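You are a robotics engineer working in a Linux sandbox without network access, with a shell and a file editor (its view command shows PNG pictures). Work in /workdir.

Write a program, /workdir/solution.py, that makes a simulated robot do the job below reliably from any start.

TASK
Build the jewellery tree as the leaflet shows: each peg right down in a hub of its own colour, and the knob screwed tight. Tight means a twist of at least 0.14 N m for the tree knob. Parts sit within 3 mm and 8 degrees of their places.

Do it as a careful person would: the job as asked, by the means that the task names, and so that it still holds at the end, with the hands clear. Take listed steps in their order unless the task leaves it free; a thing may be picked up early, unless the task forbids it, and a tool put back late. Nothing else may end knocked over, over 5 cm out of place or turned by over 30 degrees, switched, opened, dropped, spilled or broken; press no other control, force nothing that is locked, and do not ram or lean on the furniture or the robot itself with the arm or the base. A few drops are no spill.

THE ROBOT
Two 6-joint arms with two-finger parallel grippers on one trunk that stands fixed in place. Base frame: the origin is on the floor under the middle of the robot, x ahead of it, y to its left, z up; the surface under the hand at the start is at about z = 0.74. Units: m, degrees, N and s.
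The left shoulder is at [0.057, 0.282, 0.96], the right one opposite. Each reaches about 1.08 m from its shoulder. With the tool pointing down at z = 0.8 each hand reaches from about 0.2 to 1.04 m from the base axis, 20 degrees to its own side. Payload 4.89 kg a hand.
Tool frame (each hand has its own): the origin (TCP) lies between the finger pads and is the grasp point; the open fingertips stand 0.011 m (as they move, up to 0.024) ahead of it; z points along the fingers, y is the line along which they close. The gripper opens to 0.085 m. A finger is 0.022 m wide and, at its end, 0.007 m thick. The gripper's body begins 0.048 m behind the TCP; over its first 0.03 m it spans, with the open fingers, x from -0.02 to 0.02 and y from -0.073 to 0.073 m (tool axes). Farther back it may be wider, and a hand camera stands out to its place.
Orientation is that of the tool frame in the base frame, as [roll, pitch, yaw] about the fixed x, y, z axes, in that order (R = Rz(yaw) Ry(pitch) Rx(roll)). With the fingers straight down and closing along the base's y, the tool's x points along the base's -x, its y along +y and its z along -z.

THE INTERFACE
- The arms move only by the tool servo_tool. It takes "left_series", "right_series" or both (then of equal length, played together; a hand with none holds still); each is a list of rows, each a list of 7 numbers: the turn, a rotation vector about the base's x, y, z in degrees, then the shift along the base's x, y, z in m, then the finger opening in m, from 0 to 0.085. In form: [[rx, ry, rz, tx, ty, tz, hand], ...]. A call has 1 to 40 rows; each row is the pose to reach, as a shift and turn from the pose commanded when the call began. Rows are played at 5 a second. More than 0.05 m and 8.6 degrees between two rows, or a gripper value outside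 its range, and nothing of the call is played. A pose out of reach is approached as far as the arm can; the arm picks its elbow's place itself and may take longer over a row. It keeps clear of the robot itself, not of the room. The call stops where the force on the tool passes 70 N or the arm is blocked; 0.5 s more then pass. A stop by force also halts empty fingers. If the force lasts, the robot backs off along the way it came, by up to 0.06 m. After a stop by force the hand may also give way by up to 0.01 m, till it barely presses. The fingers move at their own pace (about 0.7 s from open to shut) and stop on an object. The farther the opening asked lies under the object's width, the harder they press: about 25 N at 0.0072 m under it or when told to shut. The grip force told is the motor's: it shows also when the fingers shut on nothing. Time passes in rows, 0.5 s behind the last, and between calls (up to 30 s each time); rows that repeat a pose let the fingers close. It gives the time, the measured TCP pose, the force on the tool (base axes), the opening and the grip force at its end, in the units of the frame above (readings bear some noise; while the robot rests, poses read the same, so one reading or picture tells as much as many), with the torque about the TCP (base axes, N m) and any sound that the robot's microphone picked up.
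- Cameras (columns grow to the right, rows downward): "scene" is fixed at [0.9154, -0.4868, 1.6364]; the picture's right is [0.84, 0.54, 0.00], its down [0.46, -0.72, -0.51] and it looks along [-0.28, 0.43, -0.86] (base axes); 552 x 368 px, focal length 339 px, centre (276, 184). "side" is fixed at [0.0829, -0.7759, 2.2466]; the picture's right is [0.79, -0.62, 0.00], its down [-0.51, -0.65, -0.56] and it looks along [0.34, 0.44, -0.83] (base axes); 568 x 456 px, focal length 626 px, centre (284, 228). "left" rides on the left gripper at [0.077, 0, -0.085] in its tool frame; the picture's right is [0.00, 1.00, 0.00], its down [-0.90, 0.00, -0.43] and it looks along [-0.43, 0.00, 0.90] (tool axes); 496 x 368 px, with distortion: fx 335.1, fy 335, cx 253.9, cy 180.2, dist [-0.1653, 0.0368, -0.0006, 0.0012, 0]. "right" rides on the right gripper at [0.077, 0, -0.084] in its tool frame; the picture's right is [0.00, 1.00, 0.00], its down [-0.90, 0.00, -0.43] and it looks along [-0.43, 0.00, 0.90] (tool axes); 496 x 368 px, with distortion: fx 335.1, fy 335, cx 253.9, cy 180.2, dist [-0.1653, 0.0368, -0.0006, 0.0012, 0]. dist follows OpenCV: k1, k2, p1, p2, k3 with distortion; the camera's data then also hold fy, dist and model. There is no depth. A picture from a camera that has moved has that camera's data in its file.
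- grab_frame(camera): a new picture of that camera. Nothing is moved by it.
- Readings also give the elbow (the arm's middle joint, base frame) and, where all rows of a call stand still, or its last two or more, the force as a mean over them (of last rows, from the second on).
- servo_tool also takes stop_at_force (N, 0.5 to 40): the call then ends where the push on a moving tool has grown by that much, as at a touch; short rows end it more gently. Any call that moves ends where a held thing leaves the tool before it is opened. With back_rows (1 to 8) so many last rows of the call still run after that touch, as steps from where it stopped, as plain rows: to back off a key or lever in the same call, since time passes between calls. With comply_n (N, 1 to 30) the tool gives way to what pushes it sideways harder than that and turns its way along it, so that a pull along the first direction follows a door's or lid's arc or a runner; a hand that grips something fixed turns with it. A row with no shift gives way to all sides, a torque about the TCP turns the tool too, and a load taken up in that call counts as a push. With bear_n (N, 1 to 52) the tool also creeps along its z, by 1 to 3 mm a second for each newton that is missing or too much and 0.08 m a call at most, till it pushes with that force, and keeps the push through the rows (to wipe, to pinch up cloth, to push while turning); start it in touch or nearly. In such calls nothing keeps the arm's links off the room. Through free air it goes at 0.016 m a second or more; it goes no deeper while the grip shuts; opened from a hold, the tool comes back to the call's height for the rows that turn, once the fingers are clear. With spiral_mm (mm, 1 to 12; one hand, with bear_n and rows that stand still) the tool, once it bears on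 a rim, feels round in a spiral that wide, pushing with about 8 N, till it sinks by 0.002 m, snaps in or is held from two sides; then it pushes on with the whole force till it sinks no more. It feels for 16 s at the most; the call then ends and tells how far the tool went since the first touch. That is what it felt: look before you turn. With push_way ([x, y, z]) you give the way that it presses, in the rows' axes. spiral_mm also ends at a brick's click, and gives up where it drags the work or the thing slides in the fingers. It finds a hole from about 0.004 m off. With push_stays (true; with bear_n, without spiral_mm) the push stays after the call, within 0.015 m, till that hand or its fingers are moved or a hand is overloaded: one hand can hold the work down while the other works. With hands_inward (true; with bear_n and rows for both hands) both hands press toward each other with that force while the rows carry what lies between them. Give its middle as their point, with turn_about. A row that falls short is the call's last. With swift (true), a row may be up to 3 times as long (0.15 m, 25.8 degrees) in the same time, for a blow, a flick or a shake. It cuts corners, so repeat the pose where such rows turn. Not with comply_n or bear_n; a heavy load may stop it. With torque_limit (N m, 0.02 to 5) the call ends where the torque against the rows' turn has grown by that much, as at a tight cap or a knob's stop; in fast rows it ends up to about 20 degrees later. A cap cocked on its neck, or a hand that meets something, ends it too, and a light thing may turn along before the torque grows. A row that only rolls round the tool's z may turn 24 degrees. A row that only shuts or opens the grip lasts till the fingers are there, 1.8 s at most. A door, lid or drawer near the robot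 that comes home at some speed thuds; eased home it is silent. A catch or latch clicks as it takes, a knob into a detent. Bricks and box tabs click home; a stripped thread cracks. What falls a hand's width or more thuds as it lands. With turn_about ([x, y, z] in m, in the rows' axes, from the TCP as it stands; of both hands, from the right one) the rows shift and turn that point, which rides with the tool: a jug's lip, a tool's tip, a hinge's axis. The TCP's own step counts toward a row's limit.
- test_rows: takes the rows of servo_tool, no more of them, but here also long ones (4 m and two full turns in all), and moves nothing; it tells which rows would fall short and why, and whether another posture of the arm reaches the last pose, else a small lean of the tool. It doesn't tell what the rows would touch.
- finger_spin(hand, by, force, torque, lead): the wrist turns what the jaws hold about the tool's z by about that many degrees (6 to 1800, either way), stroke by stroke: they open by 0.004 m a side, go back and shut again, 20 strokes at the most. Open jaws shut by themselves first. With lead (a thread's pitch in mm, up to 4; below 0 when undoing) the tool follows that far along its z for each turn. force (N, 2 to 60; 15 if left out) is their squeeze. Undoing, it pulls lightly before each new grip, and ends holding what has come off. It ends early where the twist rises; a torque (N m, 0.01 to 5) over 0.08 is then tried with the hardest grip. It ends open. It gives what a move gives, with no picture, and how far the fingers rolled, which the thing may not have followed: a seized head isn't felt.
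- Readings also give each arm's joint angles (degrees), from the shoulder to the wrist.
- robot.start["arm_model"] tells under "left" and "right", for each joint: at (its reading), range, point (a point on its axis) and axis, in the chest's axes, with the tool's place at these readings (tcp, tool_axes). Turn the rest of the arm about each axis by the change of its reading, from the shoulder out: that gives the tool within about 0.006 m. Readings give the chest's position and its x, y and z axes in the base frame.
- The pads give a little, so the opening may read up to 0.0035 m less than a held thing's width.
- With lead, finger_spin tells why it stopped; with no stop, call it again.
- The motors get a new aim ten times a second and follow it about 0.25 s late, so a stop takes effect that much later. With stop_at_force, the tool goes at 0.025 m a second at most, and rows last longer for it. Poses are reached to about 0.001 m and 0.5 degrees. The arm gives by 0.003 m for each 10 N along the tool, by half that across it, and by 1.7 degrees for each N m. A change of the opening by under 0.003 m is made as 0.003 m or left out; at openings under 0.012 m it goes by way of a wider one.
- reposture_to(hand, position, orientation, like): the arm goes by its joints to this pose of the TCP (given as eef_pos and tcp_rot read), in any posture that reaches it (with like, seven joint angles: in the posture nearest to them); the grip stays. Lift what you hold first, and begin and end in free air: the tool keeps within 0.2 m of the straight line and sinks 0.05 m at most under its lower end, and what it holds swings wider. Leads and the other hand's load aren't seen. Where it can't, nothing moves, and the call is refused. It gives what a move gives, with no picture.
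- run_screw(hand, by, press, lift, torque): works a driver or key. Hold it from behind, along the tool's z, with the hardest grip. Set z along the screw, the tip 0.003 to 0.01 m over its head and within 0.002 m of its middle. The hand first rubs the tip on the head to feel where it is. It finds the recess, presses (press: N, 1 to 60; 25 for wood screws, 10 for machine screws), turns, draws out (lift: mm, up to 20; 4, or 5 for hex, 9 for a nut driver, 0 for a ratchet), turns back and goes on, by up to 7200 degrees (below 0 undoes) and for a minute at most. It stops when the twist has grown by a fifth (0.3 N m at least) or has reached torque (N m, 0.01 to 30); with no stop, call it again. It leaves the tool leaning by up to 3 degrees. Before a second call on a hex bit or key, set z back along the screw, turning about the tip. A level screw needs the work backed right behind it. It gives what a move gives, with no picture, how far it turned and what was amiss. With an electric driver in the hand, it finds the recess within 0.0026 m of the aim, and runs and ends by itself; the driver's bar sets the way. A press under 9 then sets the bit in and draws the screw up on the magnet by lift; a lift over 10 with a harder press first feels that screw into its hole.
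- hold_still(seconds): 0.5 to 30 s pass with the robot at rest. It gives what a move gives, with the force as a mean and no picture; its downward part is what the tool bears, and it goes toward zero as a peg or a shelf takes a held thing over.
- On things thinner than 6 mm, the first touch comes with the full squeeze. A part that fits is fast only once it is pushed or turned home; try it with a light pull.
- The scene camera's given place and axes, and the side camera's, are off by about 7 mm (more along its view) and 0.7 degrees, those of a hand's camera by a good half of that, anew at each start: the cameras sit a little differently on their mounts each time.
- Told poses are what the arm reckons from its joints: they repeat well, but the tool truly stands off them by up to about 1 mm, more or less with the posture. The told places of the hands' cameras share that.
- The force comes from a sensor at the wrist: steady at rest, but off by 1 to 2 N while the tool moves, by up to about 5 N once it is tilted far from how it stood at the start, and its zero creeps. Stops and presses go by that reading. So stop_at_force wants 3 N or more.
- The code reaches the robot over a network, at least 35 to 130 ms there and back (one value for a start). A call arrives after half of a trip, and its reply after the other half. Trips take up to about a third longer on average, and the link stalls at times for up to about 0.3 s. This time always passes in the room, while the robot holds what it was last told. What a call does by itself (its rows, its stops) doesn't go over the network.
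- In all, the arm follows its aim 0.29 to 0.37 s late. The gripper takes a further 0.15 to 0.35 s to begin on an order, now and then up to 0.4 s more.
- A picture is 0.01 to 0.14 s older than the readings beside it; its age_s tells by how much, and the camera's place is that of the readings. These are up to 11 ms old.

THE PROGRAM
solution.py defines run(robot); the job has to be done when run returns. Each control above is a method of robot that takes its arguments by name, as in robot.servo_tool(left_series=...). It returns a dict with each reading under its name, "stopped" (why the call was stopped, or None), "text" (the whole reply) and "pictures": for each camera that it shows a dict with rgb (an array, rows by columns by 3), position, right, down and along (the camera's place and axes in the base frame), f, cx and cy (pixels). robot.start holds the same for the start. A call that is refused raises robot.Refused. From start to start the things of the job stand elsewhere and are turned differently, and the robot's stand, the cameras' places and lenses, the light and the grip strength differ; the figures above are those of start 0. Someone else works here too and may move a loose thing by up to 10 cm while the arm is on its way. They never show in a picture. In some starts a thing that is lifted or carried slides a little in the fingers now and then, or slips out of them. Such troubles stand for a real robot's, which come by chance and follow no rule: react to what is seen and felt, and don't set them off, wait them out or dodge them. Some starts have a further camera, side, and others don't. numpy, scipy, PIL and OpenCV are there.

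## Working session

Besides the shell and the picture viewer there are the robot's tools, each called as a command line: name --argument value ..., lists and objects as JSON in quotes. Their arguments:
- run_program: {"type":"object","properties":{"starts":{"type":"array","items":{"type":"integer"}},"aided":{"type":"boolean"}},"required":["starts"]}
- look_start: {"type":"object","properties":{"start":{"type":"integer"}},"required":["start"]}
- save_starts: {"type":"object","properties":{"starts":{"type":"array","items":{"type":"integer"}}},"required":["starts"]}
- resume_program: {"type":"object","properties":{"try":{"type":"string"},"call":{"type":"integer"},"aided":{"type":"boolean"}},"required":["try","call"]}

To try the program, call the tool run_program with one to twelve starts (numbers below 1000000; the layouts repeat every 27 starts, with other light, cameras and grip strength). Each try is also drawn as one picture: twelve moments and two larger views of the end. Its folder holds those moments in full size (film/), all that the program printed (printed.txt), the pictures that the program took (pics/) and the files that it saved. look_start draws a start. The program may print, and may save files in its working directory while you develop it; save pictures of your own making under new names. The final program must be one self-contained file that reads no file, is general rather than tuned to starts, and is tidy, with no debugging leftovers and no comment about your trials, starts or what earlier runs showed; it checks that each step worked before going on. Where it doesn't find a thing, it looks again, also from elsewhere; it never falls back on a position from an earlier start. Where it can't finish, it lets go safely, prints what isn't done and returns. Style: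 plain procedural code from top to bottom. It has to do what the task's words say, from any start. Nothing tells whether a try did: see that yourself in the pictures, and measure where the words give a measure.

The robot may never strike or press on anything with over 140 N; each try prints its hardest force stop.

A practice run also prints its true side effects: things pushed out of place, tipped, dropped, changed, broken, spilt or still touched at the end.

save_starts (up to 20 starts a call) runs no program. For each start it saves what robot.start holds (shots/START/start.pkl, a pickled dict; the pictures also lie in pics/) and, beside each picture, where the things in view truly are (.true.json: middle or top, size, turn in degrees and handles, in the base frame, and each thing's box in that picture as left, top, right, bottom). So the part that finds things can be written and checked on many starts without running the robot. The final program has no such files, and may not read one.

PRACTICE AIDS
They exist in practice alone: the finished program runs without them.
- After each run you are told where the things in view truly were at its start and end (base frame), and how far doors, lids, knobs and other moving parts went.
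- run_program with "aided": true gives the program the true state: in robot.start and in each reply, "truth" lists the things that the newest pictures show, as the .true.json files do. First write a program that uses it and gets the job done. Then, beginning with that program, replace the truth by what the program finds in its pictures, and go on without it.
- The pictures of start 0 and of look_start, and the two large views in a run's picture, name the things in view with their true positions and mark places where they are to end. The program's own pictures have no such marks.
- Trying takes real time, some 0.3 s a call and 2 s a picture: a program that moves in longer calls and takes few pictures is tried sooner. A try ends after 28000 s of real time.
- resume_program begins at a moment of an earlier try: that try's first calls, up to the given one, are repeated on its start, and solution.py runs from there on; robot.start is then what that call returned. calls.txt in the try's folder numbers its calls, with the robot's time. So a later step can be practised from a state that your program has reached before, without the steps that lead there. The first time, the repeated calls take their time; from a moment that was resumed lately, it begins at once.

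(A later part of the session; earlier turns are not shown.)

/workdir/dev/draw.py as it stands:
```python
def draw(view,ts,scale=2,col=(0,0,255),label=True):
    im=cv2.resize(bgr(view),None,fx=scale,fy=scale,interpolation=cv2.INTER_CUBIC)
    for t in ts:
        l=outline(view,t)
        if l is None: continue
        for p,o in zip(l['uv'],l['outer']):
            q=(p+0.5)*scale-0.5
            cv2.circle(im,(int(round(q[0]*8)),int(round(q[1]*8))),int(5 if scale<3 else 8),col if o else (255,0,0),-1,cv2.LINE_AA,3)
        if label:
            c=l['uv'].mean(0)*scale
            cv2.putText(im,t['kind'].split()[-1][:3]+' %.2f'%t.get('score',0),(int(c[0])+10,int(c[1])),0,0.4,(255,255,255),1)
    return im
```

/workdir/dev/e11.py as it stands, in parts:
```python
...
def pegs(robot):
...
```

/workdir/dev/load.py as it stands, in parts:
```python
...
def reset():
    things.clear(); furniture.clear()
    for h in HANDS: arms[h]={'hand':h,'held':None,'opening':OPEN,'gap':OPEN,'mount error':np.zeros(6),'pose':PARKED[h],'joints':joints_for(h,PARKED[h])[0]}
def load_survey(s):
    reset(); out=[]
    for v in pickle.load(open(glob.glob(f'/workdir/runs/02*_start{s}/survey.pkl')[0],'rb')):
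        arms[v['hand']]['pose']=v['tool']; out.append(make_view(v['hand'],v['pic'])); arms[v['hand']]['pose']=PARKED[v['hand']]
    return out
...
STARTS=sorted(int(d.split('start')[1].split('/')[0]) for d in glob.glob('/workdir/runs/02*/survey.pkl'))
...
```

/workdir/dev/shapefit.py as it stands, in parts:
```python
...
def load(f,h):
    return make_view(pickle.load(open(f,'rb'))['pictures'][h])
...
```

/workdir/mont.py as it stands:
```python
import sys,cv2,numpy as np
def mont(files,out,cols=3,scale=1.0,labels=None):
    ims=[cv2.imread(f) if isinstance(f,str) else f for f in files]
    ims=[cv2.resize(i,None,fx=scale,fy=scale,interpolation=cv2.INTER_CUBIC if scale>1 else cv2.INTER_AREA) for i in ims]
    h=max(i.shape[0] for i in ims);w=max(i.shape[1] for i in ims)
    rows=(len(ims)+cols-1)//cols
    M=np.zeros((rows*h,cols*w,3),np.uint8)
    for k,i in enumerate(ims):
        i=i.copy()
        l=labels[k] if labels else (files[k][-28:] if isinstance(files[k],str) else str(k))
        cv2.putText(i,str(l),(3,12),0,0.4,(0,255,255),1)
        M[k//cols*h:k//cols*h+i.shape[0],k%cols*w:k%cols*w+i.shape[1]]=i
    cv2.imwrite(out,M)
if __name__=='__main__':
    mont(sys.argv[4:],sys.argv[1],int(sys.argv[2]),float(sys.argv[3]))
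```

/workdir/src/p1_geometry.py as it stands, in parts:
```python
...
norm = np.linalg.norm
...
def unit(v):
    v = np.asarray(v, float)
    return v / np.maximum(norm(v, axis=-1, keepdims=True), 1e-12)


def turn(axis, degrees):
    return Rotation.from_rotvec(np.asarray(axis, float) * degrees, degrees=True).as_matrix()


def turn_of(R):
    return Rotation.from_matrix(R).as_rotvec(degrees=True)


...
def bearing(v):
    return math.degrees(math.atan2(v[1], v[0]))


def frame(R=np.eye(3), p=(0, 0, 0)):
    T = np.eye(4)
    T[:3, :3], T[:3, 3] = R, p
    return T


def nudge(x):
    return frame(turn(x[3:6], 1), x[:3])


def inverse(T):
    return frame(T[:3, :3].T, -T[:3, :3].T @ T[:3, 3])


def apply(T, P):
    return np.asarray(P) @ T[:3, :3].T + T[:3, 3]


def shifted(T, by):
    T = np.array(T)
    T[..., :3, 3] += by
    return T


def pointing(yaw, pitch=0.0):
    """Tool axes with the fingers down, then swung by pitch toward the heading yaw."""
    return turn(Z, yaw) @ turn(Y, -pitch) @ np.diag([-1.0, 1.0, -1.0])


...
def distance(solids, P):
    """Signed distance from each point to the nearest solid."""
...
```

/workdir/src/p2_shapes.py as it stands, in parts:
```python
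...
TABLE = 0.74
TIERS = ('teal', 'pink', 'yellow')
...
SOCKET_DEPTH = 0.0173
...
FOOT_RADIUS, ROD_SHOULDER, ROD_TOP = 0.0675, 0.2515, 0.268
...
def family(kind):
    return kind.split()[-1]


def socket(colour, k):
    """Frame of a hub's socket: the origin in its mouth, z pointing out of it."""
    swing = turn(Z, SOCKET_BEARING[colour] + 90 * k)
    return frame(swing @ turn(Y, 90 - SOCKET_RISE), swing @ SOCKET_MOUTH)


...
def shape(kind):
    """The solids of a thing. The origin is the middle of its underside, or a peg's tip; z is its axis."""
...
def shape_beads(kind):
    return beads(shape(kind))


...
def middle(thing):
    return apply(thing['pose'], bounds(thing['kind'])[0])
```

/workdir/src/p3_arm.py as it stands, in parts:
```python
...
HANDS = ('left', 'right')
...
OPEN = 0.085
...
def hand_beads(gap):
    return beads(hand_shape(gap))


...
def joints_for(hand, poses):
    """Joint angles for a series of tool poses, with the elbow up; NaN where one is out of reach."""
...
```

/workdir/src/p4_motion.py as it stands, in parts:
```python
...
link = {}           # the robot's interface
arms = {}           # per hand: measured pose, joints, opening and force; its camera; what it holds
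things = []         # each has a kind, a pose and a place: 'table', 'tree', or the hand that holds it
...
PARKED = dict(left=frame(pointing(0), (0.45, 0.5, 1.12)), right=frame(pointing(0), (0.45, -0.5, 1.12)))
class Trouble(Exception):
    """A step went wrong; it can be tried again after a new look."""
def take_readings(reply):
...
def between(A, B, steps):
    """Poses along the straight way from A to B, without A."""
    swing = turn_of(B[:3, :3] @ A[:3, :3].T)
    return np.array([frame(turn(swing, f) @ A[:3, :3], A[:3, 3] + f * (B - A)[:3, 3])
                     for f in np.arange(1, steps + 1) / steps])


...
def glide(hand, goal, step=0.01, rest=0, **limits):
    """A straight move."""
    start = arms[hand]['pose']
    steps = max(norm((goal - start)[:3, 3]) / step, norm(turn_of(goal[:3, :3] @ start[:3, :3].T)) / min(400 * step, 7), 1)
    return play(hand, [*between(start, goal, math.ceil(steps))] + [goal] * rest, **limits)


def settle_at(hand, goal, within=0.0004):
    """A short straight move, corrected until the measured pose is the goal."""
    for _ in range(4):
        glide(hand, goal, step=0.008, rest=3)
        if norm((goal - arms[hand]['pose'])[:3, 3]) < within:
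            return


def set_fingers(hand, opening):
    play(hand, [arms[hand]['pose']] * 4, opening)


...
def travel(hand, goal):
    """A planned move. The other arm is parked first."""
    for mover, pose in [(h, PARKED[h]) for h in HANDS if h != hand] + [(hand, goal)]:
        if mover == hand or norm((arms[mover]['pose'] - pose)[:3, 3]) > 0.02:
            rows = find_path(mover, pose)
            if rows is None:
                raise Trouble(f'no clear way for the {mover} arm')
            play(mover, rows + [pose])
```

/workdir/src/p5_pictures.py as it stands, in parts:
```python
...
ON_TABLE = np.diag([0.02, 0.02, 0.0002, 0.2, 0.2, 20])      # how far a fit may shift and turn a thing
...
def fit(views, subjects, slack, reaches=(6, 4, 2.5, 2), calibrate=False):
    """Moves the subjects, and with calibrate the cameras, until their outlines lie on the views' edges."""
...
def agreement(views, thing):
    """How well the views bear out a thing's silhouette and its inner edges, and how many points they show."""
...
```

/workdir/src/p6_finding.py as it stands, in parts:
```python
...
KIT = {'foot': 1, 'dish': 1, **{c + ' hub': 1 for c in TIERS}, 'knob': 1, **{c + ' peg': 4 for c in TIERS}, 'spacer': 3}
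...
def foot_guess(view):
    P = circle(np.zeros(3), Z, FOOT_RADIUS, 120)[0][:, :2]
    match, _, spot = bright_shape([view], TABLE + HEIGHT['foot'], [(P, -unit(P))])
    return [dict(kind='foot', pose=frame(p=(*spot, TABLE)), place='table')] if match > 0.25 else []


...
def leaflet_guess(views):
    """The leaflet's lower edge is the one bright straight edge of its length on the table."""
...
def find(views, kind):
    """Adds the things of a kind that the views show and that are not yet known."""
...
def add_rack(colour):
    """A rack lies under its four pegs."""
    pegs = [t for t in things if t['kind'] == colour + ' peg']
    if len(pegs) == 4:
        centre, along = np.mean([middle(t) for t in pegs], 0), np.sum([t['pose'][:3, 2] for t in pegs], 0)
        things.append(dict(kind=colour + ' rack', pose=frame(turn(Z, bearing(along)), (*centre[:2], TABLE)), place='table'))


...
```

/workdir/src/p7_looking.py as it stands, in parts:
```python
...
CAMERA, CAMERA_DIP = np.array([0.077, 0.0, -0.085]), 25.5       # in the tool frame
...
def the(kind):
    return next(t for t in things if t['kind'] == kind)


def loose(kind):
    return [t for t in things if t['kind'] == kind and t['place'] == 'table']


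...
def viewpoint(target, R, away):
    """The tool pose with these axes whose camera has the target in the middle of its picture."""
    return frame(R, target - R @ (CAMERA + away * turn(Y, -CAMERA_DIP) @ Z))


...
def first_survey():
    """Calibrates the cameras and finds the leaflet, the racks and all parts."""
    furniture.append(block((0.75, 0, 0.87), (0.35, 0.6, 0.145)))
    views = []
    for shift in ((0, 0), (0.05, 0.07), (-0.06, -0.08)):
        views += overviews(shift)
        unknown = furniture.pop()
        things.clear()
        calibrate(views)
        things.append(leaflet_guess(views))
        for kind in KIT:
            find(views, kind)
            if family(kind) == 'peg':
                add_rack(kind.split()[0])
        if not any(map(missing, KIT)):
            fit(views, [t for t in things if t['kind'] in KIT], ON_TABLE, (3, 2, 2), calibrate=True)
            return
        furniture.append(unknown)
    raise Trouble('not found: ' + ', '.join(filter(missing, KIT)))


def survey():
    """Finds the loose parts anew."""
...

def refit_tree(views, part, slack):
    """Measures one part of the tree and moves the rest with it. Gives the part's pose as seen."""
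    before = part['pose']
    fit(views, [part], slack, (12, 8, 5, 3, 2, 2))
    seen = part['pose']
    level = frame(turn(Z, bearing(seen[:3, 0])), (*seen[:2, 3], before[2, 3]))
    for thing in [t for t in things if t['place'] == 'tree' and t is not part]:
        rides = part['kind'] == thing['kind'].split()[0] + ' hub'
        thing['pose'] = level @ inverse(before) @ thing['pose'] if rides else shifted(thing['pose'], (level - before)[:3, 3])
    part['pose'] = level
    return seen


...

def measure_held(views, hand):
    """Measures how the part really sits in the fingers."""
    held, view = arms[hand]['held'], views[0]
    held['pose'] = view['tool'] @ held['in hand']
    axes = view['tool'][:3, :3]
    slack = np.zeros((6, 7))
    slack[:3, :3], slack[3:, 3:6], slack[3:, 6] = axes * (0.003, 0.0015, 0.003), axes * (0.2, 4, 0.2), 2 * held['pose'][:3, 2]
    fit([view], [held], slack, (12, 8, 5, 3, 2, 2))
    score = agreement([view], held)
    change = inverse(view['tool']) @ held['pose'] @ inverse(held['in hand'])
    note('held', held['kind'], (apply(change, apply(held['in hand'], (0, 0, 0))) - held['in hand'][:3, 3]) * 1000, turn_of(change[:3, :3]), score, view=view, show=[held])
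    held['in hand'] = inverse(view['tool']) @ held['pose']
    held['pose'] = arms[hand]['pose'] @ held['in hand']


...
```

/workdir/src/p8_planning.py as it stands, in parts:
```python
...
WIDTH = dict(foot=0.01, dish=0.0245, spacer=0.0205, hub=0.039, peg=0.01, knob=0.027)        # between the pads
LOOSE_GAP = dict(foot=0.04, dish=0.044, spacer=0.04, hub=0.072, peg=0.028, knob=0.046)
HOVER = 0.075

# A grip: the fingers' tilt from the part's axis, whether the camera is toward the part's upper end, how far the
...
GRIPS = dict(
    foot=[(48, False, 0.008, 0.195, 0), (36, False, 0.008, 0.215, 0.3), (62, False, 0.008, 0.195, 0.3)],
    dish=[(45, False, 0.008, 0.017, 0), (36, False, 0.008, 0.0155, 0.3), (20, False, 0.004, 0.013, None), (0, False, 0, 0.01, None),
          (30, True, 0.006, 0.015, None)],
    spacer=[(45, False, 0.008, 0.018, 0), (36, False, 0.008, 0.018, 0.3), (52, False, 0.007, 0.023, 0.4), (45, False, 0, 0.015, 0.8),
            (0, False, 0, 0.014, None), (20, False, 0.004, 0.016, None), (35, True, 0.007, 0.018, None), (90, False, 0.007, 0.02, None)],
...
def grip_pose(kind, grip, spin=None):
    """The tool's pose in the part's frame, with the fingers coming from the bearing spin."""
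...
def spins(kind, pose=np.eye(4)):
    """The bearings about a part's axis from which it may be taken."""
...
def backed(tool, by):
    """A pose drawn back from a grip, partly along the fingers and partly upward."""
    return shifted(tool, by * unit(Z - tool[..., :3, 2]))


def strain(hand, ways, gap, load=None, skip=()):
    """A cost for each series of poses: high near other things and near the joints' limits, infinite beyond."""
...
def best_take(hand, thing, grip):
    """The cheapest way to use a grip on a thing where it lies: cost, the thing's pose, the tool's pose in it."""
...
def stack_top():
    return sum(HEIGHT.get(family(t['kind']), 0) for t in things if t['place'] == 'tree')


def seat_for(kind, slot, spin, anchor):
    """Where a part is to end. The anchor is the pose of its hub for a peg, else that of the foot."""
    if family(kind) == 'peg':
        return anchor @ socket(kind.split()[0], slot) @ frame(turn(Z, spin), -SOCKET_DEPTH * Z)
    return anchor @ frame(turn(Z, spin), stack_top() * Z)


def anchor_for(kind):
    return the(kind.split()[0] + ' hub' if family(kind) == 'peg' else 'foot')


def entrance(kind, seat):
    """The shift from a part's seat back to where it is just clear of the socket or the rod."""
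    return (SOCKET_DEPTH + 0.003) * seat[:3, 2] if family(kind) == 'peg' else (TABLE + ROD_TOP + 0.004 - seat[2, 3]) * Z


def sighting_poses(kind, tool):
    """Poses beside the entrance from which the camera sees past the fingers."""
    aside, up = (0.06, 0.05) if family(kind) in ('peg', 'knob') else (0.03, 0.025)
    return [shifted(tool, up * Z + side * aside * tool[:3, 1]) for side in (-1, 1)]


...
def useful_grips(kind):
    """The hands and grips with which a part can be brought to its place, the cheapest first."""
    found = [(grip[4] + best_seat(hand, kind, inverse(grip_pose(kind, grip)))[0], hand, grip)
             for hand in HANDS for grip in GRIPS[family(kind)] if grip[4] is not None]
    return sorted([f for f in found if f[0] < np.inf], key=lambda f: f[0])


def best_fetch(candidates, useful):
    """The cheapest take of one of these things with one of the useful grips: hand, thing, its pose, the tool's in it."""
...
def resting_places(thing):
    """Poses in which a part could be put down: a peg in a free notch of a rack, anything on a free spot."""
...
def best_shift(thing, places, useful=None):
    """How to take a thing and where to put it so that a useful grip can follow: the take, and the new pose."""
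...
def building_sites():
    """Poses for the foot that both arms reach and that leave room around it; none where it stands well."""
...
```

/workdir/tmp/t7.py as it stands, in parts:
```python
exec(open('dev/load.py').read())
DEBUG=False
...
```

```bash
cd /workdir; cat > tmp/mkthings.py <<'E'
exec(open('dev/load.py').read())
import shutil,os
os.makedirs('tmp/things',exist_ok=True)
cal=pickle.load(open('tmp/cal.pkl','rb'))
for s in STARTS:
    views=load_survey(s)
    for h,e in zip(HANDS,cal[s][0]): arms[h]['mount error']=e
    for v,e in zip(views,cal[s][1]): v['error']=e
    things.append(leaflet_guess(views)); things.append(cal[s][2][0])
    for kind in list(KIT)[1:]:
        find(views,kind)
        if "peg" in kind: add_rack(kind.split()[0])
    for t in things: t.pop('view',None)
    pickle.dump((list(things),{h:arms[h]['mount error'] for h in HANDS}),open(f'tmp/things/{s}.pkl','wb'))
    print(s,len(things))
for s in (1,2,3,7,9): shutil.copy(f'runs/021_start{s}/things.pkl',f'tmp/things/{s}.pkl')
E
(python tmp/mkthings.py > tmp/mk.log 2>&1 &)
cat > src/p9a_actions.py <<'E'


# ---------------------------------------------------------------- handling parts

SIDE_STIFFNESS = 5000.0         # N/m, of the arm
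THREAD_STOPS = (0.004, 0.012, 0.015, 0.017, 0.019, 0.022, 0.03, 0.06, 0.1, 0.14, 0.18, 0.22)     # under the rod's top


def rest_force(hand):
    play(hand, [arms[hand]['pose']] * 3)
    return arms[hand]['force']


def let_go(hand, place, pose):
    """Opens the fingers on a part that now rests so, and draws the hand back."""
    part, arms[hand]['held'] = arms[hand]['held'], None
    part.update(place=place, pose=pose)
    set_fingers(hand, LOOSE_GAP[family(part['kind'])])
    glide(hand, backed(arms[hand]['pose'], HOVER), 0.012)


def pick(hand, thing, pose, own):
    """Takes a thing off the table, unless a last look shows that it has been moved."""
    arm, sort = arms[hand], family(thing['kind'])
    thing['pose'] = pose
    set_fingers(hand, LOOSE_GAP[sort])
    travel(hand, backed(pose @ own, HOVER))
    if not still_there(take_view(hand), thing):
        return False
    tool = thing['pose'] @ own
    glide(hand, backed(tool, 0.03), 0.015)
    blocked = glide(hand, tool, 0.005, stop_at_force=6)
    if not blocked:
        settle_at(hand, tool)
        off = inverse(arm['pose']) @ tool
        set_fingers(hand, 0.0)
    note('grip', thing['kind'], hand, blocked, arm['gap'], arm['force'])
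    if blocked or abs(arm['gap'] - WIDTH[sort]) > 0.004:
        set_fingers(hand, LOOSE_GAP[sort])
        glide(hand, backed(tool, HOVER))
        raise Trouble(f'no good grip on the {thing["kind"]}')
    thing.update({'place': hand, 'in hand': nudge(np.r_[off[:3, 3] * (1, 0, 1), turn_of(off[:3, :3]) * Y]) @ inverse(own)})
    arm['held'] = thing
    glide(hand, shifted(tool, 0.04 * Z), 0.008)
    return True


def put_down(hand, pose):
    part = arms[hand]['held']
    tool = pose @ inverse(part['in hand'])
    travel(hand, shifted(tool, 0.04 * Z))
    glide(hand, shifted(tool, 0.008 * Z), rest=2)
    glide(hand, shifted(tool, -0.002 * Z), 0.001, stop_at_force=4)
    note('put', part['kind'], (arms[hand]['pose'] - tool)[:3, 3] * 1000, arms[hand]['force'])
    let_go(hand, 'table', pose)


def fetch(kind):
    """Takes a part so that it can be brought to its place, shifting it first if need be. Gives the hand."""
    for _ in range(8):
        if not loose(kind):
            survey()
        useful = useful_grips(kind)
        take = best_fetch(loose(kind), useful)
        if take:
            if pick(*take):
                return take[0]
            continue
        take, place = next(filter(None, (best_shift(t, resting_places(t), useful) for t in loose(kind))), (None, None))
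        if not take:
            break
        if pick(*take):
            put_down(take[0], place)
    raise Trouble(f'no {kind} can be taken')


def move_foot(hand, own, site):
    """Carries the foot upright by its rod, just over the parts."""
    foot = the('foot')
    set_fingers(hand, LOOSE_GAP['foot'])
    travel(hand, backed(foot['pose'] @ own, HOVER))
    views = [take_view(hand)]
    tool = foot['pose'] @ own
    glide(hand, backed(tool, 0.03), 0.015)
    if glide(hand, tool, 0.005, stop_at_force=4):
        glide(hand, backed(tool, HOVER))
        raise Trouble('the hand met the rod')
    set_fingers(hand, 0.0)
    foot.update({'place': hand, 'in hand': inverse(own)})
    arms[hand]['held'] = foot
    glide(hand, shifted(tool, FOOT_LIFT * Z), 0.006, rest=1)
    glide(hand, shifted(site @ own, FOOT_LIFT * Z), 0.01, rest=2)
    glide(hand, shifted(site @ own, 0.01 * Z), 0.006, rest=2)
    glide(hand, shifted(site @ own, -0.005 * Z), 0.001, stop_at_force=8)
    note('foot down', (arms[hand]['pose'] - site @ own)[:3, 3] * 1000, arms[hand]['force'])
    let_go(hand, 'tree', site)


def line_up(hand):
    """Measures the held part and its seat from two sides, then brings it to the entrance. Gives socket and seat."""
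    part = arms[hand]['held']
    kind, anchor = part['kind'], anchor_for(part['kind'])
    cost, slot, spin = best_seat(hand, kind, part['in hand'])
    if cost == np.inf:
        raise Trouble(f'the {kind} cannot reach its place as it is held')

    def entry():
        seat = seat_for(kind, slot, spin, anchor['pose'])
        return shifted(seat @ inverse(part['in hand']), entrance(kind, seat)), seat

    views = []
    for pose in sorted(sighting_poses(kind, entry()[0]), key=lambda T: norm((T - arms[hand]['pose'])[:3, 3])):
        travel(hand, pose)
        views.append(take_view(hand))
    measure_held(views[::-1], hand)
    measure_tree(views, the('yellow hub') if kind == 'knob' else anchor)
    tool, seat = entry()
    travel(hand, shifted(tool, 0.012 * seat[:3, 2]))
    settle_at(hand, tool, 0.0002)
    note('entry', kind, hand, slot, spin, cost, view=take_view(hand), show=[part, anchor])
    return slot, seat


def thread(hand):
    """Lowers the held part down the rod onto the stack, giving way to the rod's push from the side."""
    arm, part = arms[hand], arms[hand]['held']
    _, seat = line_up(hand)
    entry, zero = arm['pose'], rest_force(hand)
    tool, drop = seat @ inverse(part['in hand']), TABLE + ROD_TOP - seat[2, 3]
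    for depth in [d for d in THREAD_STOPS if d < drop - 0.008] + [drop - 0.005]:
        stuck = glide(hand, shifted(tool, (drop - depth) * Z), 0.005, rest=3, stop_at_force=10)
        push = (rest_force(hand) if stuck else arm['force']) - zero
        note('thread', depth, stuck, (arm['pose'] - tool)[:3, 3] * 1000, push)
        if stuck:
            glide(hand, shifted(arm['pose'], (entry - arm['pose'])[2, 3] * Z + 0.01 * Z), 0.005)
            raise Trouble(f'the {part["kind"]} caught on the rod')
        tool[:2, 3] = arm['pose'][:2, 3] + push[:2] / SIDE_STIFFNESS
    landed = glide(hand, shifted(tool, -0.005 * Z), 0.001, stop_at_force=5)
    note('landed', landed, (arm['pose'] - tool)[:3, 3] * 1000, arm['force'] - zero)
    let_go(hand, 'tree', seat)
    note('after', view=take_view(hand), show=[part])


def relieve(hand, zero):
    """Gives way until the tool bears next to nothing."""
    for _ in range(6):
        push = arms[hand]['force'] - zero
        if norm(push) < 1.5:
            return
        play(hand, [shifted(arms[hand]['pose'], push / 3500)] * 4)


def press(hand):
    """Pushes the held peg down its socket."""
    arm, peg = arms[hand], arms[hand]['held']
    slot, seat = line_up(hand)
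    zero, tool, inward = rest_force(hand), seat @ inverse(peg['in hand']), -seat[:3, 2]
    mouth = shifted(tool, -SOCKET_DEPTH * inward)
    across = np.c_[unit(np.cross(Z, inward)), unit(np.cross(inward, np.cross(Z, inward))), -inward]
    depth, log = -0.002, []
    for _ in range(40):
        play(hand, [shifted(mouth, (depth + (0.001 if depth < 0.003 else 0.002)) * inward)] * 3)
        depth, push = (arm['pose'] - mouth)[:3, 3] @ inward, (arm['force'] - zero) @ across
        log.append('%.1f:%.0f,%.0f,%.1f' % (depth * 1000, *push))
        if depth > SOCKET_DEPTH + 0.005 or norm(push) > 26:
            break
    note('press', ' '.join(log))
    relieve(hand, zero)
    note('relieved', (arm['pose'] - tool)[:3, 3] @ across * 1000, (arm['force'] - zero) @ across)
    peg['slot'] = slot
    let_go(hand, 'tree', seat)
    views = []
    for pose in sighting_poses(peg['kind'], shifted(tool, entrance(peg['kind'], seat))):
        travel(hand, pose)
        views.append(take_view(hand))
    measure_tree(views, anchor_for(peg['kind']))
    measure_peg(views, peg)


def screw(hand):
    """Sets the held knob on the stud and turns it tight."""
    arm, knob = arms[hand], arms[hand]['held']
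    _, seat = line_up(hand)
    tool = seat @ inverse(knob['in hand'])
    glide(hand, tool, 0.001, stop_at_force=4)
    note('knob touch', (arm['pose'] - tool)[:3, 3] * 1000, arm['force'], view=take_view(hand), show=[knob])
    arm['held'] = None
    knob.update(place='tree', pose=seat)
    for _ in range(5):
        reply = link['robot'].finger_spin(hand=hand, by=1800, force=15, torque=0.2, lead=1.25)
        take_readings(reply)
        note('spin', (arm['pose'] - tool)[:3, 3] * 1000, arm['force'], arm['gap'], {k: v for k, v in reply.items() if not k.startswith(('left', 'right', 'chest', 'truth', 'text'))}, view=take_view(hand), show=[knob])
        if reply['stopped']:
            break
    set_fingers(hand, LOOSE_GAP['knob'])
    glide(hand, backed(arm['pose'], HOVER), 0.012)
E
cat > src/p9b_main.py <<'E'


# ---------------------------------------------------------------- the job

STEPS = ['dish'] + [kind for c in TIERS for kind in ['spacer', c + ' hub'] + 4 * [c + ' peg']] + ['knob']


def site_foot():
    measure_rod()
    move = best_foot_move()
    if move:
        move_foot(*move)
        measure_rod()


def add_part(kind):
    hand = next((h for h in HANDS if arms[h]['held']), None) or fetch(kind)
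    dict(peg=press, knob=screw).get(family(kind), thread)(hand)


def run(robot):
    link.update(robot=robot, busy='left')
    for hand in HANDS:
        arms[hand] = {'hand': hand, 'held': None, 'opening': OPEN, 'mount error': np.zeros(6)}
    take_readings(robot.start)
    for hand in HANDS:
        glide(hand, shifted(arms[hand]['pose'], (1.11 - arms[hand]['pose'][2, 3]) * Z), 0.03)
    first_survey()
    note('things', save=True)
    site_foot()
    for kind in STEPS:
        note('step', kind, save=True)
        for attempt in range(4):
            try:
                if kind == 'spacer' and stack_top() > 0.06 and not any(arms[h]['held'] for h in HANDS):
                    measure_rod()
                add_part(kind)
                break
            except Trouble as trouble:
                print(trouble)
        else:
            break
    for hand in HANDS:
        travel(hand, PARKED[hand])
E
python - <<'E'
import re
p='/workdir/src/p7_looking.py'; s=open(p).read()
s=s.replace('''            fit(views, [t for t in things if t['kind'] in KIT], ON_TABLE, (3, 2, 2), calibrate=True)
            return''','''            fit(views, [t for t in things if t['kind'] in KIT], ON_TABLE, (3, 2, 2), calibrate=True)
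            the('foot')['place'] = 'tree'
            spread = np.concatenate([apply(t['pose'], shape_beads(t['kind'])[:, :3]) for t in things if t['kind'] != 'leaflet'])
            link['worktop'] = cv2.convexHull(np.float32(spread[:, :2]))
            return''')
a=s.index('def refit_tree'); b=s.index('def measure_held')
s=s[:a]+'''def move_tree(part, seen):
    """Moves the whole tree so that this part of it stands as seen. A hub turns with its pegs."""
    before = part['pose']
    level = frame(turn(Z, bearing(seen[:3, 0])), (*seen[:2, 3], before[2, 3]))
    for thing in [t for t in things if t['place'] == 'tree']:
        rides = thing is part or part['kind'] in ('foot', thing['kind'].split()[0] + ' hub')
        thing['pose'] = level @ inverse(before) @ thing['pose'] if rides else shifted(thing['pose'], (level - before)[:3, 3])


def measure_tree(views, part):
    """Measures the foot or a hub from close by."""
    before = part['pose']
    slack = np.diag([0.005, 0.005, 0.001, 0.1, 0.1, 0.2] if part['kind'] == 'foot' else [0.005, 0.005, 0.001, 0.5, 0.5, 4])
    fit(views, [part], slack, (14, 9, 6, 4, 2.5, 2))
    seen, score = part['pose'], agreement(views, part)
    note('tree', part['kind'], (seen - before)[:3, 3] * 1000, turn_of(seen[:3, :3] @ before[:3, :3].T), score, view=views, show=[part])
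    part['pose'] = before
    move_tree(part, shifted(seen, (middle({**part, 'pose': seen}) - seen[:3, 3]) * (1, 1, 0)))
    if part['kind'] != 'foot':
        part['pose'] = seen


def measure_peg(views, peg):
    hub = anchor_for(peg['kind'])
    seat = hub['pose'] @ socket(peg['kind'].split()[0], peg['slot'])
    peg['pose'] = shifted(seat, -SOCKET_DEPTH * seat[:3, 2])
    slack = np.zeros((6, 5))
    slack[:3, :3], slack[3:, 3:] = seat[:3, :3] * (0.001, 0.001, 0.005), seat[:3, :2] * 2
    fit(views, [peg], slack, (14, 9, 6, 4, 2.5, 2))
    note('peg', (inverse(seat) @ peg['pose'])[:3, 3] * 1000, turn_of((inverse(seat) @ peg['pose'])[:3, :3]), agreement(views, peg), view=views, show=[peg])


def measure_rod():
    """Looks straight down on the rod, for its place and the turn of its square."""
    foot = the('foot')
    for _ in range(4):
        top = apply(foot['pose'], (0, 0, ROD_TOP))
        poses = np.array([viewpoint(top, pointing(yaw, -CAMERA_DIP), 0.14) for yaw in range(-180, 180, 30)])
        costs = {hand: strain(hand, poses[:, None], arms[hand]['gap']) + 0.3 * (hand != link['busy']) for hand in HANDS}
        hand = min(HANDS, key=lambda h: costs[h].min())
        travel(hand, poses[costs[hand].argmin()])
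        view, before = take_view(hand), foot['pose']
        fit([view], [foot], np.diag([0.01, 0.01, 0.0005, 0.1, 0.1, 0.1]), (12, 8, 5, 3, 2, 2))
        start, trials = foot['pose'], []
        for spin in range(-45, 45, 15):
            foot['pose'] = start @ frame(turn(Z, spin))
            fit([view], [foot], np.diag([0.002, 0.002, 0.0005, 0.1, 0.1, 15]), (4, 3, 2, 2))
            trials.append((agreement([view], foot), foot['pose']))
        (score, _, _), seen = max(trials, key=lambda trial: trial[0][1])
        foot['pose'] = seen
        note('rod', hand, seen[:2, 3], bearing(seen[:3, 0]), score, [(t[0][1], bearing(t[1][:3, 0])) for t in trials], view=view, show=[foot])
        foot['pose'] = before
        if score > 0.5:
            move_tree(foot, frame(seen[:3, :3], apply(seen, (0, 0, ROD_SHOULDER))))
            if norm((foot['pose'] - before)[:2, 3]) < 0.008:
                return
        for guess in foot_guess(view) if score <= 0.5 else ():
            move_tree(foot, frame(before[:3, :3], guess['pose'][:3, 3]))
    raise Trouble('the foot is not to be seen')


'''+s[b:]
open(p,'w').write(s)
p='/workdir/src/p8_planning.py'; s=open(p).read()
s=s.replace("HOVER = 0.075\n","HOVER, FOOT_LIFT = 0.075, 0.055\n")
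s+='''

def best_foot_move():
    """The hand, its pose in the foot's frame and the site for moving the foot; None where it can stay."""
    foot = the('foot')
    here = foot['pose']
    for site in building_sites():
        options = []
        for hand, grip, spin, swing in itertools.product(HANDS, GRIPS['foot'], spins('foot'), (0, -20, 20)):
            own, there = grip_pose('foot', grip, spin), site @ frame(turn(Z, swing))
            ends = [backed(T @ own, by) for T in (here, there) for by in (0, HOVER)]
            carry = shifted(np.r_[[here @ own], between(here @ own, there @ own, 5)], FOOT_LIFT * Z)
            cost = strain(hand, np.array([[*ends, *carry]]), LOOSE_GAP['foot'], skip=[foot])[0]
            options.append((cost + grip[4] + 0.01 * abs(swing), hand, own, there))
        cost, *move = min(options, key=lambda option: option[0])
        if cost < np.inf:
            return move
    return None
'''
open(p,'w').write(s)
p='/workdir/src/p4_motion.py'; s=open(p).read()
s=s.replace('''            play(mover, rows + [pose])
''','''            play(mover, rows + [pose])
    link['busy'] = hand
''')
open(p,'w').write(s)
E
cat > dev/dry.py <<'E'
exec(open('dev/load.py').read())
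np.set_printoptions(precision=3,suppress=True,linewidth=200)
def note(*a,**k): pass
stat={}
def play(hand,poses,opening=None,**limits):
    arm=arms[hand]; poses=list(poses)
    if opening is not None: arm['opening']=opening; arm['gap']=opening if opening else stat['w']
    q=joints_for(hand,poses)
    if np.isnan(q).any(): print('   UNREACHABLE',hand); raise Trouble('unreachable')
    arm['pose'],arm['joints'],arm['force']=poses[-1],q[-1],np.zeros(3); stat['rows']=stat.get('rows',0)+len(poses)
    if arm['held']: arm['held']['pose']=arm['pose']@arm['held']['in hand']
    return False
def take_view(h): return None
def still_there(v,t): stat['w']=WIDTH[family(t['kind'])]; return True
def measure_held(*a): pass
def measure_tree(*a): pass
def measure_peg(*a): pass
def measure_rod():
    foot=the('foot'); top = apply(foot['pose'], (0, 0, ROD_TOP))
    poses = np.array([viewpoint(top, pointing(yaw, -CAMERA_DIP), 0.14) for yaw in range(-180, 180, 30)])
    costs = {hand: strain(hand, poses[:, None], arms[hand]['gap']) + 0.3 * (hand != link['busy']) for hand in HANDS}
    hand = min(HANDS, key=lambda h: costs[h].min())
    travel(hand, poses[costs[hand].argmin()]); stat['w']=0.01
def screw(hand):
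    _,seat=line_up(hand); let_go(hand,'tree',seat)
_pd=put_down
def put_down(h,p): out.append('SHIFT'); _pd(h,p)
_bs=best_seat
def best_seat(*a,**k):
    r=_bs(*a,**k); stat['c']=r[0]; return r
for s in ([int(a) for a in sys.argv[1:]] or sorted(int(f.split('/')[-1][:-4]) for f in glob.glob('tmp/things/*.pkl'))):
    reset(); link['busy']='left'; stat.clear(); t0=time.time(); out=[]
    things[:]=pickle.load(open(f'tmp/things/{s}.pkl','rb'))[0]
    the('foot')['place']='tree'
    spread = np.concatenate([apply(t['pose'], shape_beads(t['kind'])[:, :3]) for t in things if t['kind'] != 'leaflet'])
    link['worktop'] = cv2.convexHull(np.float32(spread[:, :2]))
    p0=the('foot')['pose'][:2,3]
    try:
        site_foot()
        for kind in STEPS:
            add_part(kind); out.append(kind[0]+kind.split()[-1][0]+link['busy'][0].upper()+'%.1f'%stat['c'])
    except Trouble as e: out.append('TROUBLE '+str(e))
    print(s,p0,the('foot')['pose'][:2,3],'%.0fs'%(time.time()-t0),stat['rows'],' '.join(out),flush=True)
E
sleep 60; cat tmp/mk.log; ls tmp/things
```

```text
0.pkl
4.pkl
```

```bash
cd /workdir; timeout 500 python dev/dry.py 0 4; cat tmp/mk.log; ls tmp/things
```

```text
0 [0.711 0.017] [0.711 0.017] 2s 20 TROUBLE no dish can be taken
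4 [ 0.751 -0.139] [0.58 0.  ] 1s 164 TROUBLE no dish can be taken
0.pkl
4.pkl
5.pkl
```

```bash
cd /workdir; cat > tmp/t8.py <<'E'
src=open('dev/dry.py').read(); exec(src[:src.index('for s in ([int')])
def load(s):
    reset(); link['busy']='left'
    things[:]=pickle.load(open(f'tmp/things/{s}.pkl','rb'))[0]
    the('foot')['place']='tree'
    spread = np.concatenate([apply(t['pose'], shape_beads(t['kind'])[:, :3]) for t in things if t['kind'] != 'leaflet'])
    link['worktop'] = cv2.convexHull(np.float32(spread[:, :2]))
E
cat > tmp/t9.py <<'E'
exec(open('tmp/t8.py').read())
load(0)
for kind in KIT:
    t=the(kind)
    for g in GRIPS[family(kind)]:
        own=grip_pose(kind,g); sort=family(kind)
        r=[]
        for gap in (LOOSE_GAP[sort],WIDTH[sort]):
            b=hand_beads(gap); P=apply(own,b[:,:3]); d=distance(shape(kind),P)-b[:,3]
            zt=apply(t['pose'],P)[:,2]-b[:,3]-TABLE
            r+= [round(d.min()*1000,1),round(zt.min()*1000,1)]
        print(kind,g,r,[round(best_take(h,t,g)[0],2) for h in HANDS])
E
python tmp/t9.py
```

```text
foot (48, False, 0.008, 0.195, 0) [np.float64(15.1), np.float64(188.0), np.float64(0.1), np.float64(186.4)] [np.float64(0.23), np.float64(0.23)]
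foot (36, False, 0.008, 0.215, 0.3) [np.float64(15.1), np.float64(210.0), np.float64(0.1), np.float64(208.1)] [np.float64(0.22), np.float64(0.22)]
foot (62, False, 0.008, 0.195, 0.3) [np.float64(15.1), np.float64(167.0), np.float64(0.1), np.float64(167.0)] [np.float64(0.23), np.float64(0.23)]
dish (45, False, 0.008, 0.017, 0) [np.float64(0.3), np.float64(10.9), np.float64(-1.3), np.float64(9.3)] [np.float64(inf), np.float64(inf)]
dish (36, False, 0.008, 0.0155, 0.3) [np.float64(0.3), np.float64(10.9), np.float64(-1.5), np.float64(9.1)] [np.float64(inf), np.float64(inf)]
dish (20, False, 0.004, 0.013, None) [np.float64(0.8), np.float64(11.4), np.float64(-1.3), np.float64(9.3)] [np.float64(inf), np.float64(inf)]
dish (0, False, 0, 0.01, None) [np.float64(1.7), np.float64(12.3), np.float64(-0.5), np.float64(10.1)] [np.float64(0.45), np.float64(0.45)]
dish (30, True, 0.006, 0.015, None) [np.float64(0.9), np.float64(11.5), np.float64(-1.0), np.float64(9.6)] [np.float64(inf), np.float64(inf)]
teal hub (45, False, 0.008, 0.022, 0) [np.float64(12.8), np.float64(19.0), np.float64(-0.5), np.float64(14.3)] [np.float64(0.34), np.float64(0.33)]
teal hub (36, False, 0.008, 0.02, 0.3) [np.float64(13.4), np.float64(19.0), np.float64(-0.9), np.float64(13.6)] [np.float64(0.21), np.float64(0.19)]
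teal hub (52, False, 0.007, 0.023, 0.4) [np.float64(11.9), np.float64(17.9), np.float64(-0.5), np.float64(14.4)] [np.float64(inf), np.float64(0.43)]
teal hub (0, False, 0, 0.014, None) [np.float64(10.5), np.float64(20.7), np.float64(-2.0), np.float64(14.0)] [np.float64(inf), np.float64(0.2)]
teal hub (20, False, 0.004, 0.017, None) [np.float64(11.6), np.float64(19.6), np.float64(-3.6), np.float64(13.3)] [np.float64(inf), np.float64(0.2)]
teal hub (35, True, 0.007, 0.02, None) [np.float64(13.2), np.float64(19.2), np.float64(-0.5), np.float64(13.7)] [np.float64(0.39), np.float64(0.23)]
teal hub (90, False, 0.01, 0.017, None) [np.float64(9.3), np.float64(-81.2), np.float64(-5.2), np.float64(-81.2)] [np.float64(inf), np.float64(inf)]
teal hub (135, False, 0.008, 0.017, None) [np.float64(13.1), np.float64(-166.0), np.float64(-0.9), np.float64(-166.0)] [np.float64(inf), np.float64(inf)]
teal hub (135, True, 0.008, 0.017, None) [np.float64(13.1), np.float64(-166.0), np.float64(-0.9), np.float64(-166.0)] [np.float64(inf), np.float64(inf)]
teal hub (180, False, 0, 0.024, None) [np.float64(10.6), np.float64(-197.6), np.float64(-0.6), np.float64(-197.6)] [np.float64(inf), np.float64(inf)]
pink hub (45, False, 0.008, 0.022, 0) [np.float64(12.8), np.float64(19.0), np.float64(-0.5), np.float64(14.3)] [np.float64(inf), np.float64(0.21)]
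pink hub (36, False, 0.008, 0.02, 0.3) [np.float64(13.4), np.float64(19.0), np.float64(-0.9), np.float64(13.6)] [np.float64(inf), np.float64(0.2)]
pink hub (52, False, 0.007, 0.023, 0.4) [np.float64(11.9), np.float64(18.0), np.float64(-0.5), np.float64(14.4)] [np.float64(inf), np.float64(0.29)]
pink hub (0, False, 0, 0.014, None) [np.float64(10.5), np.float64(20.7), np.float64(-2.0), np.float64(14.0)] [np.float64(inf), np.float64(0.21)]
pink hub (20, False, 0.004, 0.017, None) [np.float64(11.6), np.float64(19.6), np.float64(-3.6), np.float64(13.3)] [np.float64(inf), np.float64(0.21)]
pink hub (35, True, 0.007, 0.02, None) [np.float64(13.2), np.float64(19.2), np.float64(-0.5), np.float64(13.7)] [np.float64(inf), np.float64(0.34)]
pink hub (90, False, 0.01, 0.017, None) [np.float64(9.3), np.float64(-81.1), np.float64(-5.2), np.float64(-81.1)] [np.float64(inf), np.float64(inf)]
pink hub (135, False, 0.008, 0.017, None) [np.float64(13.1), np.float64(-165.9), np.float64(-0.9), np.float64(-165.9)] [np.float64(inf), np.float64(inf)]
pink hub (135, True, 0.008, 0.017, None) [np.float64(13.1), np.float64(-165.9), np.float64(-0.9), np.float64(-165.9)] [np.float64(inf), np.float64(inf)]
pink hub (180, False, 0, 0.024, None) [np.float64(10.6), np.float64(-197.7), np.float64(-0.6), np.float64(-197.7)] [np.float64(inf), np.float64(inf)]
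yellow hub (45, False, 0.008, 0.022, 0) [np.float64(12.8), np.float64(18.9), np.float64(-0.5), np.float64(14.2)] [np.float64(inf), np.float64(0.19)]
yellow hub (36, False, 0.008, 0.02, 0.3) [np.float64(13.4), np.float64(18.9), np.float64(-0.9), np.float64(13.5)] [np.float64(inf), np.float64(0.18)]
yellow hub (52, False, 0.007, 0.023, 0.4) [np.float64(11.9), np.float64(17.9), np.float64(-0.5), np.float64(14.3)] [np.float64(inf), np.float64(0.21)]
yellow hub (0, False, 0, 0.014, None) [np.float64(10.5), np.float64(20.7), np.float64(-2.0), np.float64(14.0)] [np.float64(inf), np.float64(0.19)]
yellow hub (20, False, 0.004, 0.017, None) [np.float64(11.6), np.float64(19.5), np.float64(-3.6), np.float64(13.2)] [np.float64(inf), np.float64(0.19)]
yellow hub (35, True, 0.007, 0.02, None) [np.float64(13.2), np.float64(19.2), np.float64(-0.5), np.float64(13.7)] [np.float64(inf), np.float64(0.18)]
yellow hub (90, False, 0.01, 0.017, None) [np.float64(9.3), np.float64(-81.3), np.float64(-5.2), np.float64(-81.3)] [np.float64(inf), np.float64(inf)]
yellow hub (135, False, 0.008, 0.017, None) [np.float64(13.1), np.float64(-166.0), np.float64(-0.9), np.float64(-166.0)] [np.float64(inf), np.float64(inf)]
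yellow hub (135, True, 0.008, 0.017, None) [np.float64(13.1), np.float64(-166.0), np.float64(-0.9), np.float64(-166.0)] [np.float64(inf), np.float64(inf)]
yellow hub (180, False, 0, 0.024, None) [np.float64(10.6), np.float64(-197.7), np.float64(-0.6), np.float64(-197.7)] [np.float64(inf), np.float64(inf)]
knob (0, False, 0, 0.004, 0) [np.float64(9.3), np.float64(6.3), np.float64(-0.1), np.float64(4.0)] [np.float64(0.26), np.float64(inf)]
knob (25, False, 0.004, 0.008, None) [np.float64(9.2), np.float64(5.5), np.float64(-0.3), np.float64(3.4)] [np.float64(0.29), np.float64(0.36)]
knob (45, False, 0.003, 0.011, None) [np.float64(9.2), np.float64(4.9), np.float64(-0.3), np.float64(3.2)] [np.float64(0.3), np.float64(0.36)]
knob (40, True, 0.003, 0.011, None) [np.float64(9.2), np.float64(5.7), np.float64(-0.3), np.float64(3.9)] [np.float64(0.33), np.float64(0.34)]
teal peg (48, True, 0.0006, -0.006, 0) [np.float64(9.0), np.float64(11.8), np.float64(0.0), np.float64(11.1)] [np.float64(1.31), np.float64(inf)]
teal peg (41, True, -0.0005, -0.005, 0.25) [np.float64(9.0), np.float64(11.9), np.float64(0.0), np.float64(11.2)] [np.float64(inf), np.float64(inf)]
teal peg (57, True, 0.002, -0.007, 0.35) [np.float64(9.0), np.float64(11.9), np.float64(0.0), np.float64(11.0)] [np.float64(1.3), np.float64(inf)]
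teal peg (48, True, -0.003, -0.006, 1.2) [np.float64(9.1), np.float64(15.4), np.float64(0.0), np.float64(14.7)] [np.float64(1.1), np.float64(inf)]
teal peg (60, True, -0.0013, -0.007, 1.4) [np.float64(9.1), np.float64(15.7), np.float64(0.0), np.float64(14.8)] [np.float64(1.11), np.float64(inf)]
teal peg (90, True, 0.007, 0, None) [np.float64(9.2), np.float64(13.0), np.float64(0.2), np.float64(12.0)] [np.float64(1.38), np.float64(0.8)]
teal peg (90, True, 0.004, 0, None) [np.float64(9.0), np.float64(16.0), np.float64(0.0), np.float64(15.0)] [np.float64(1.26), np.float64(0.76)]
teal peg (70, True, 0.004, -0.005, None) [np.float64(9.0), np.float64(12.2), np.float64(0.0), np.float64(11.3)] [np.float64(1.31), np.float64(inf)]
teal peg (115, True, 0.003, 0.006, None) [np.float64(9.0), np.float64(12.3), np.float64(0.0), np.float64(11.4)] [np.float64(inf), np.float64(0.46)]
teal peg (120, True, -0.0013, 0.006, None) [np.float64(9.1), np.float64(15.7), np.float64(0.0), np.float64(14.8)] [np.float64(inf), np.float64(0.41)]
teal peg (90, False, 0.007, 0, None) [np.float64(9.2), np.float64(13.0), np.float64(0.2), np.float64(12.0)] [np.float64(0.23), np.float64(0.6)]
teal peg (90, False, 0.004, 0, None) [np.float64(9.0), np.float64(16.0), np.float64(0.0), np.float64(15.0)] [np.float64(0.21), np.float64(0.57)]
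teal peg (70, False, 0.004, -0.005, None) [np.float64(9.0), np.float64(12.2), np.float64(0.0), np.float64(11.3)] [np.float64(0.26), np.float64(inf)]
teal peg (115, False, 0.003, 0.006, None) [np.float64(9.0), np.float64(12.3), np.float64(0.0), np.float64(11.4)] [np.float64(0.26), np.float64(0.26)]
teal peg (120, False, -0.0013, 0.006, None) [np.float64(9.1), np.float64(15.7), np.float64(0.0), np.float64(14.8)] [np.float64(0.24), np.float64(0.21)]
pink peg (48, True, 0.0006, -0.006, 0) [np.float64(9.0), np.float64(11.8), np.float64(0.0), np.float64(11.0)] [np.float64(inf), np.float64(inf)]
pink peg (41, True, -0.0005, -0.005, 0.25) [np.float64(9.0), np.float64(11.8), np.float64(0.0), np.float64(11.2)] [np.float64(inf), np.float64(inf)]
pink peg (57, True, 0.002, -0.007, 0.35) [np.float64(9.0), np.float64(11.8), np.float64(0.0), np.float64(11.0)] [np.float64(inf), np.float64(inf)]
pink peg (48, True, -0.003, -0.006, 1.2) [np.float64(9.1), np.float64(15.4), np.float64(0.0), np.float64(14.6)] [np.float64(inf), np.float64(inf)]
pink peg (60, True, -0.0013, -0.007, 1.4) [np.float64(9.1), np.float64(15.6), np.float64(0.0), np.float64(14.8)] [np.float64(inf), np.float64(inf)]
pink peg (90, True, 0.007, 0, None) [np.float64(9.2), np.float64(13.0), np.float64(0.2), np.float64(12.0)] [np.float64(inf), np.float64(inf)]
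pink peg (90, True, 0.004, 0, None) [np.float64(9.0), np.float64(16.0), np.float64(0.0), np.float64(15.0)] [np.float64(inf), np.float64(inf)]
pink peg (70, True, 0.004, -0.005, None) [np.float64(9.0), np.float64(12.2), np.float64(0.0), np.float64(11.2)] [np.float64(1.66), np.float64(inf)]
pink peg (115, True, 0.003, 0.006, None) [np.float64(9.0), np.float64(12.2), np.float64(0.0), np.float64(11.3)] [np.float64(inf), np.float64(inf)]
pink peg (120, True, -0.0013, 0.006, None) [np.float64(9.1), np.float64(15.6), np.float64(0.0), np.float64(14.8)] [np.float64(inf), np.float64(inf)]
pink peg (90, False, 0.007, 0, None) [np.float64(9.2), np.float64(13.0), np.float64(0.2), np.float64(12.0)] [np.float64(0.29), np.float64(inf)]
pink peg (90, False, 0.004, 0, None) [np.float64(9.0), np.float64(16.0), np.float64(0.0), np.float64(15.0)] [np.float64(0.27), np.float64(inf)]
pink peg (70, False, 0.004, -0.005, None) [np.float64(9.0), np.float64(12.2), np.float64(0.0), np.float64(11.2)] [np.float64(0.46), np.float64(inf)]
pink peg (115, False, 0.003, 0.006, None) [np.float64(9.0), np.float64(12.2), np.float64(0.0), np.float64(11.3)] [np.float64(0.37), np.float64(inf)]
pink peg (120, False, -0.0013, 0.006, None) [np.float64(9.1), np.float64(15.6), np.float64(0.0), np.float64(14.8)] [np.float64(0.23), np.float64(inf)]
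yellow peg (48, True, 0.0006, -0.006, 0) [np.float64(9.0), np.float64(11.8), np.float64(0.0), np.float64(11.0)] [np.float64(inf), np.float64(inf)]
yellow peg (41, True, -0.0005, -0.005, 0.25) [np.float64(9.0), np.float64(11.8), np.float64(0.0), np.float64(11.2)] [np.float64(inf), np.float64(inf)]
yellow peg (57, True, 0.002, -0.007, 0.35) [np.float64(9.0), np.float64(11.8), np.float64(0.0), np.float64(11.0)] [np.float64(inf), np.float64(inf)]
yellow peg (48, True, -0.003, -0.006, 1.2) [np.float64(9.1), np.float64(15.4), np.float64(0.0), np.float64(14.6)] [np.float64(inf), np.float64(1.34)]
yellow peg (60, True, -0.0013, -0.007, 1.4) [np.float64(9.1), np.float64(15.7), np.float64(0.0), np.float64(14.8)] [np.float64(inf), np.float64(inf)]
yellow peg (90, True, 0.007, 0, None) [np.float64(9.2), np.float64(13.0), np.float64(0.2), np.float64(12.0)] [np.float64(1.28), np.float64(1.79)]
yellow peg (90, True, 0.004, 0, None) [np.float64(9.0), np.float64(16.0), np.float64(0.0), np.float64(15.0)] [np.float64(1.05), np.float64(1.56)]
yellow peg (70, True, 0.004, -0.005, None) [np.float64(9.0), np.float64(12.2), np.float64(0.0), np.float64(11.2)] [np.float64(inf), np.float64(inf)]
yellow peg (115, True, 0.003, 0.006, None) [np.float64(9.0), np.float64(12.3), np.float64(0.0), np.float64(11.3)] [np.float64(inf), np.float64(inf)]
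yellow peg (120, True, -0.0013, 0.006, None) [np.float64(9.1), np.float64(15.7), np.float64(0.0), np.float64(14.8)] [np.float64(0.47), np.float64(1.7)]
yellow peg (90, False, 0.007, 0, None) [np.float64(9.2), np.float64(13.0), np.float64(0.2), np.float64(12.0)] [np.float64(1.06), np.float64(0.62)]
yellow peg (90, False, 0.004, 0, None) [np.float64(9.0), np.float64(16.0), np.float64(0.0), np.float64(15.0)] [np.float64(0.84), np.float64(0.58)]
yellow peg (70, False, 0.004, -0.005, None) [np.float64(9.0), np.float64(12.2), np.float64(0.0), np.float64(11.2)] [np.float64(inf), np.float64(inf)]
yellow peg (115, False, 0.003, 0.006, None) [np.float64(9.0), np.float64(12.3), np.float64(0.0), np.float64(11.3)] [np.float64(inf), np.float64(inf)]
yellow peg (120, False, -0.0013, 0.006, None) [np.float64(9.1), np.float64(15.7), np.float64(0.0), np.float64(14.8)] [np.float64(0.28), np.float64(0.52)]
spacer (45, False, 0.008, 0.018, 0) [np.float64(9.7), np.float64(11.6), np.float64(-0.0), np.float64(10.2)] [np.float64(0.25), np.float64(0.27)]
spacer (36, False, 0.008, 0.018, 0.3) [np.float64(9.7), np.float64(13.1), np.float64(-0.0), np.float64(11.5)] [np.float64(0.25), np.float64(0.25)]
spacer (52, False, 0.007, 0.023, 0.4) [np.float64(9.7), np.float64(15.5), np.float64(-0.0), np.float64(14.3)] [np.float64(0.24), np.float64(0.25)]
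spacer (45, False, 0, 0.015, 0.8) [np.float64(9.7), np.float64(8.6), np.float64(-0.0), np.float64(7.2)] [np.float64(0.26), np.float64(0.27)]
spacer (0, False, 0, 0.014, None) [np.float64(9.8), np.float64(15.9), np.float64(0.2), np.float64(14.0)] [np.float64(0.24), np.float64(0.24)]
spacer (20, False, 0.004, 0.016, None) [np.float64(9.7), np.float64(14.0), np.float64(-0.0), np.float64(12.3)] [np.float64(0.24), np.float64(0.24)]
spacer (35, True, 0.007, 0.018, None) [np.float64(9.7), np.float64(13.3), np.float64(-0.0), np.float64(11.7)] [np.float64(0.34), np.float64(0.25)]
spacer (90, False, 0.007, 0.02, None) [np.float64(9.7), np.float64(-78.2), np.float64(0.0), np.float64(-78.2)] [np.float64(inf), np.float64(inf)]
```

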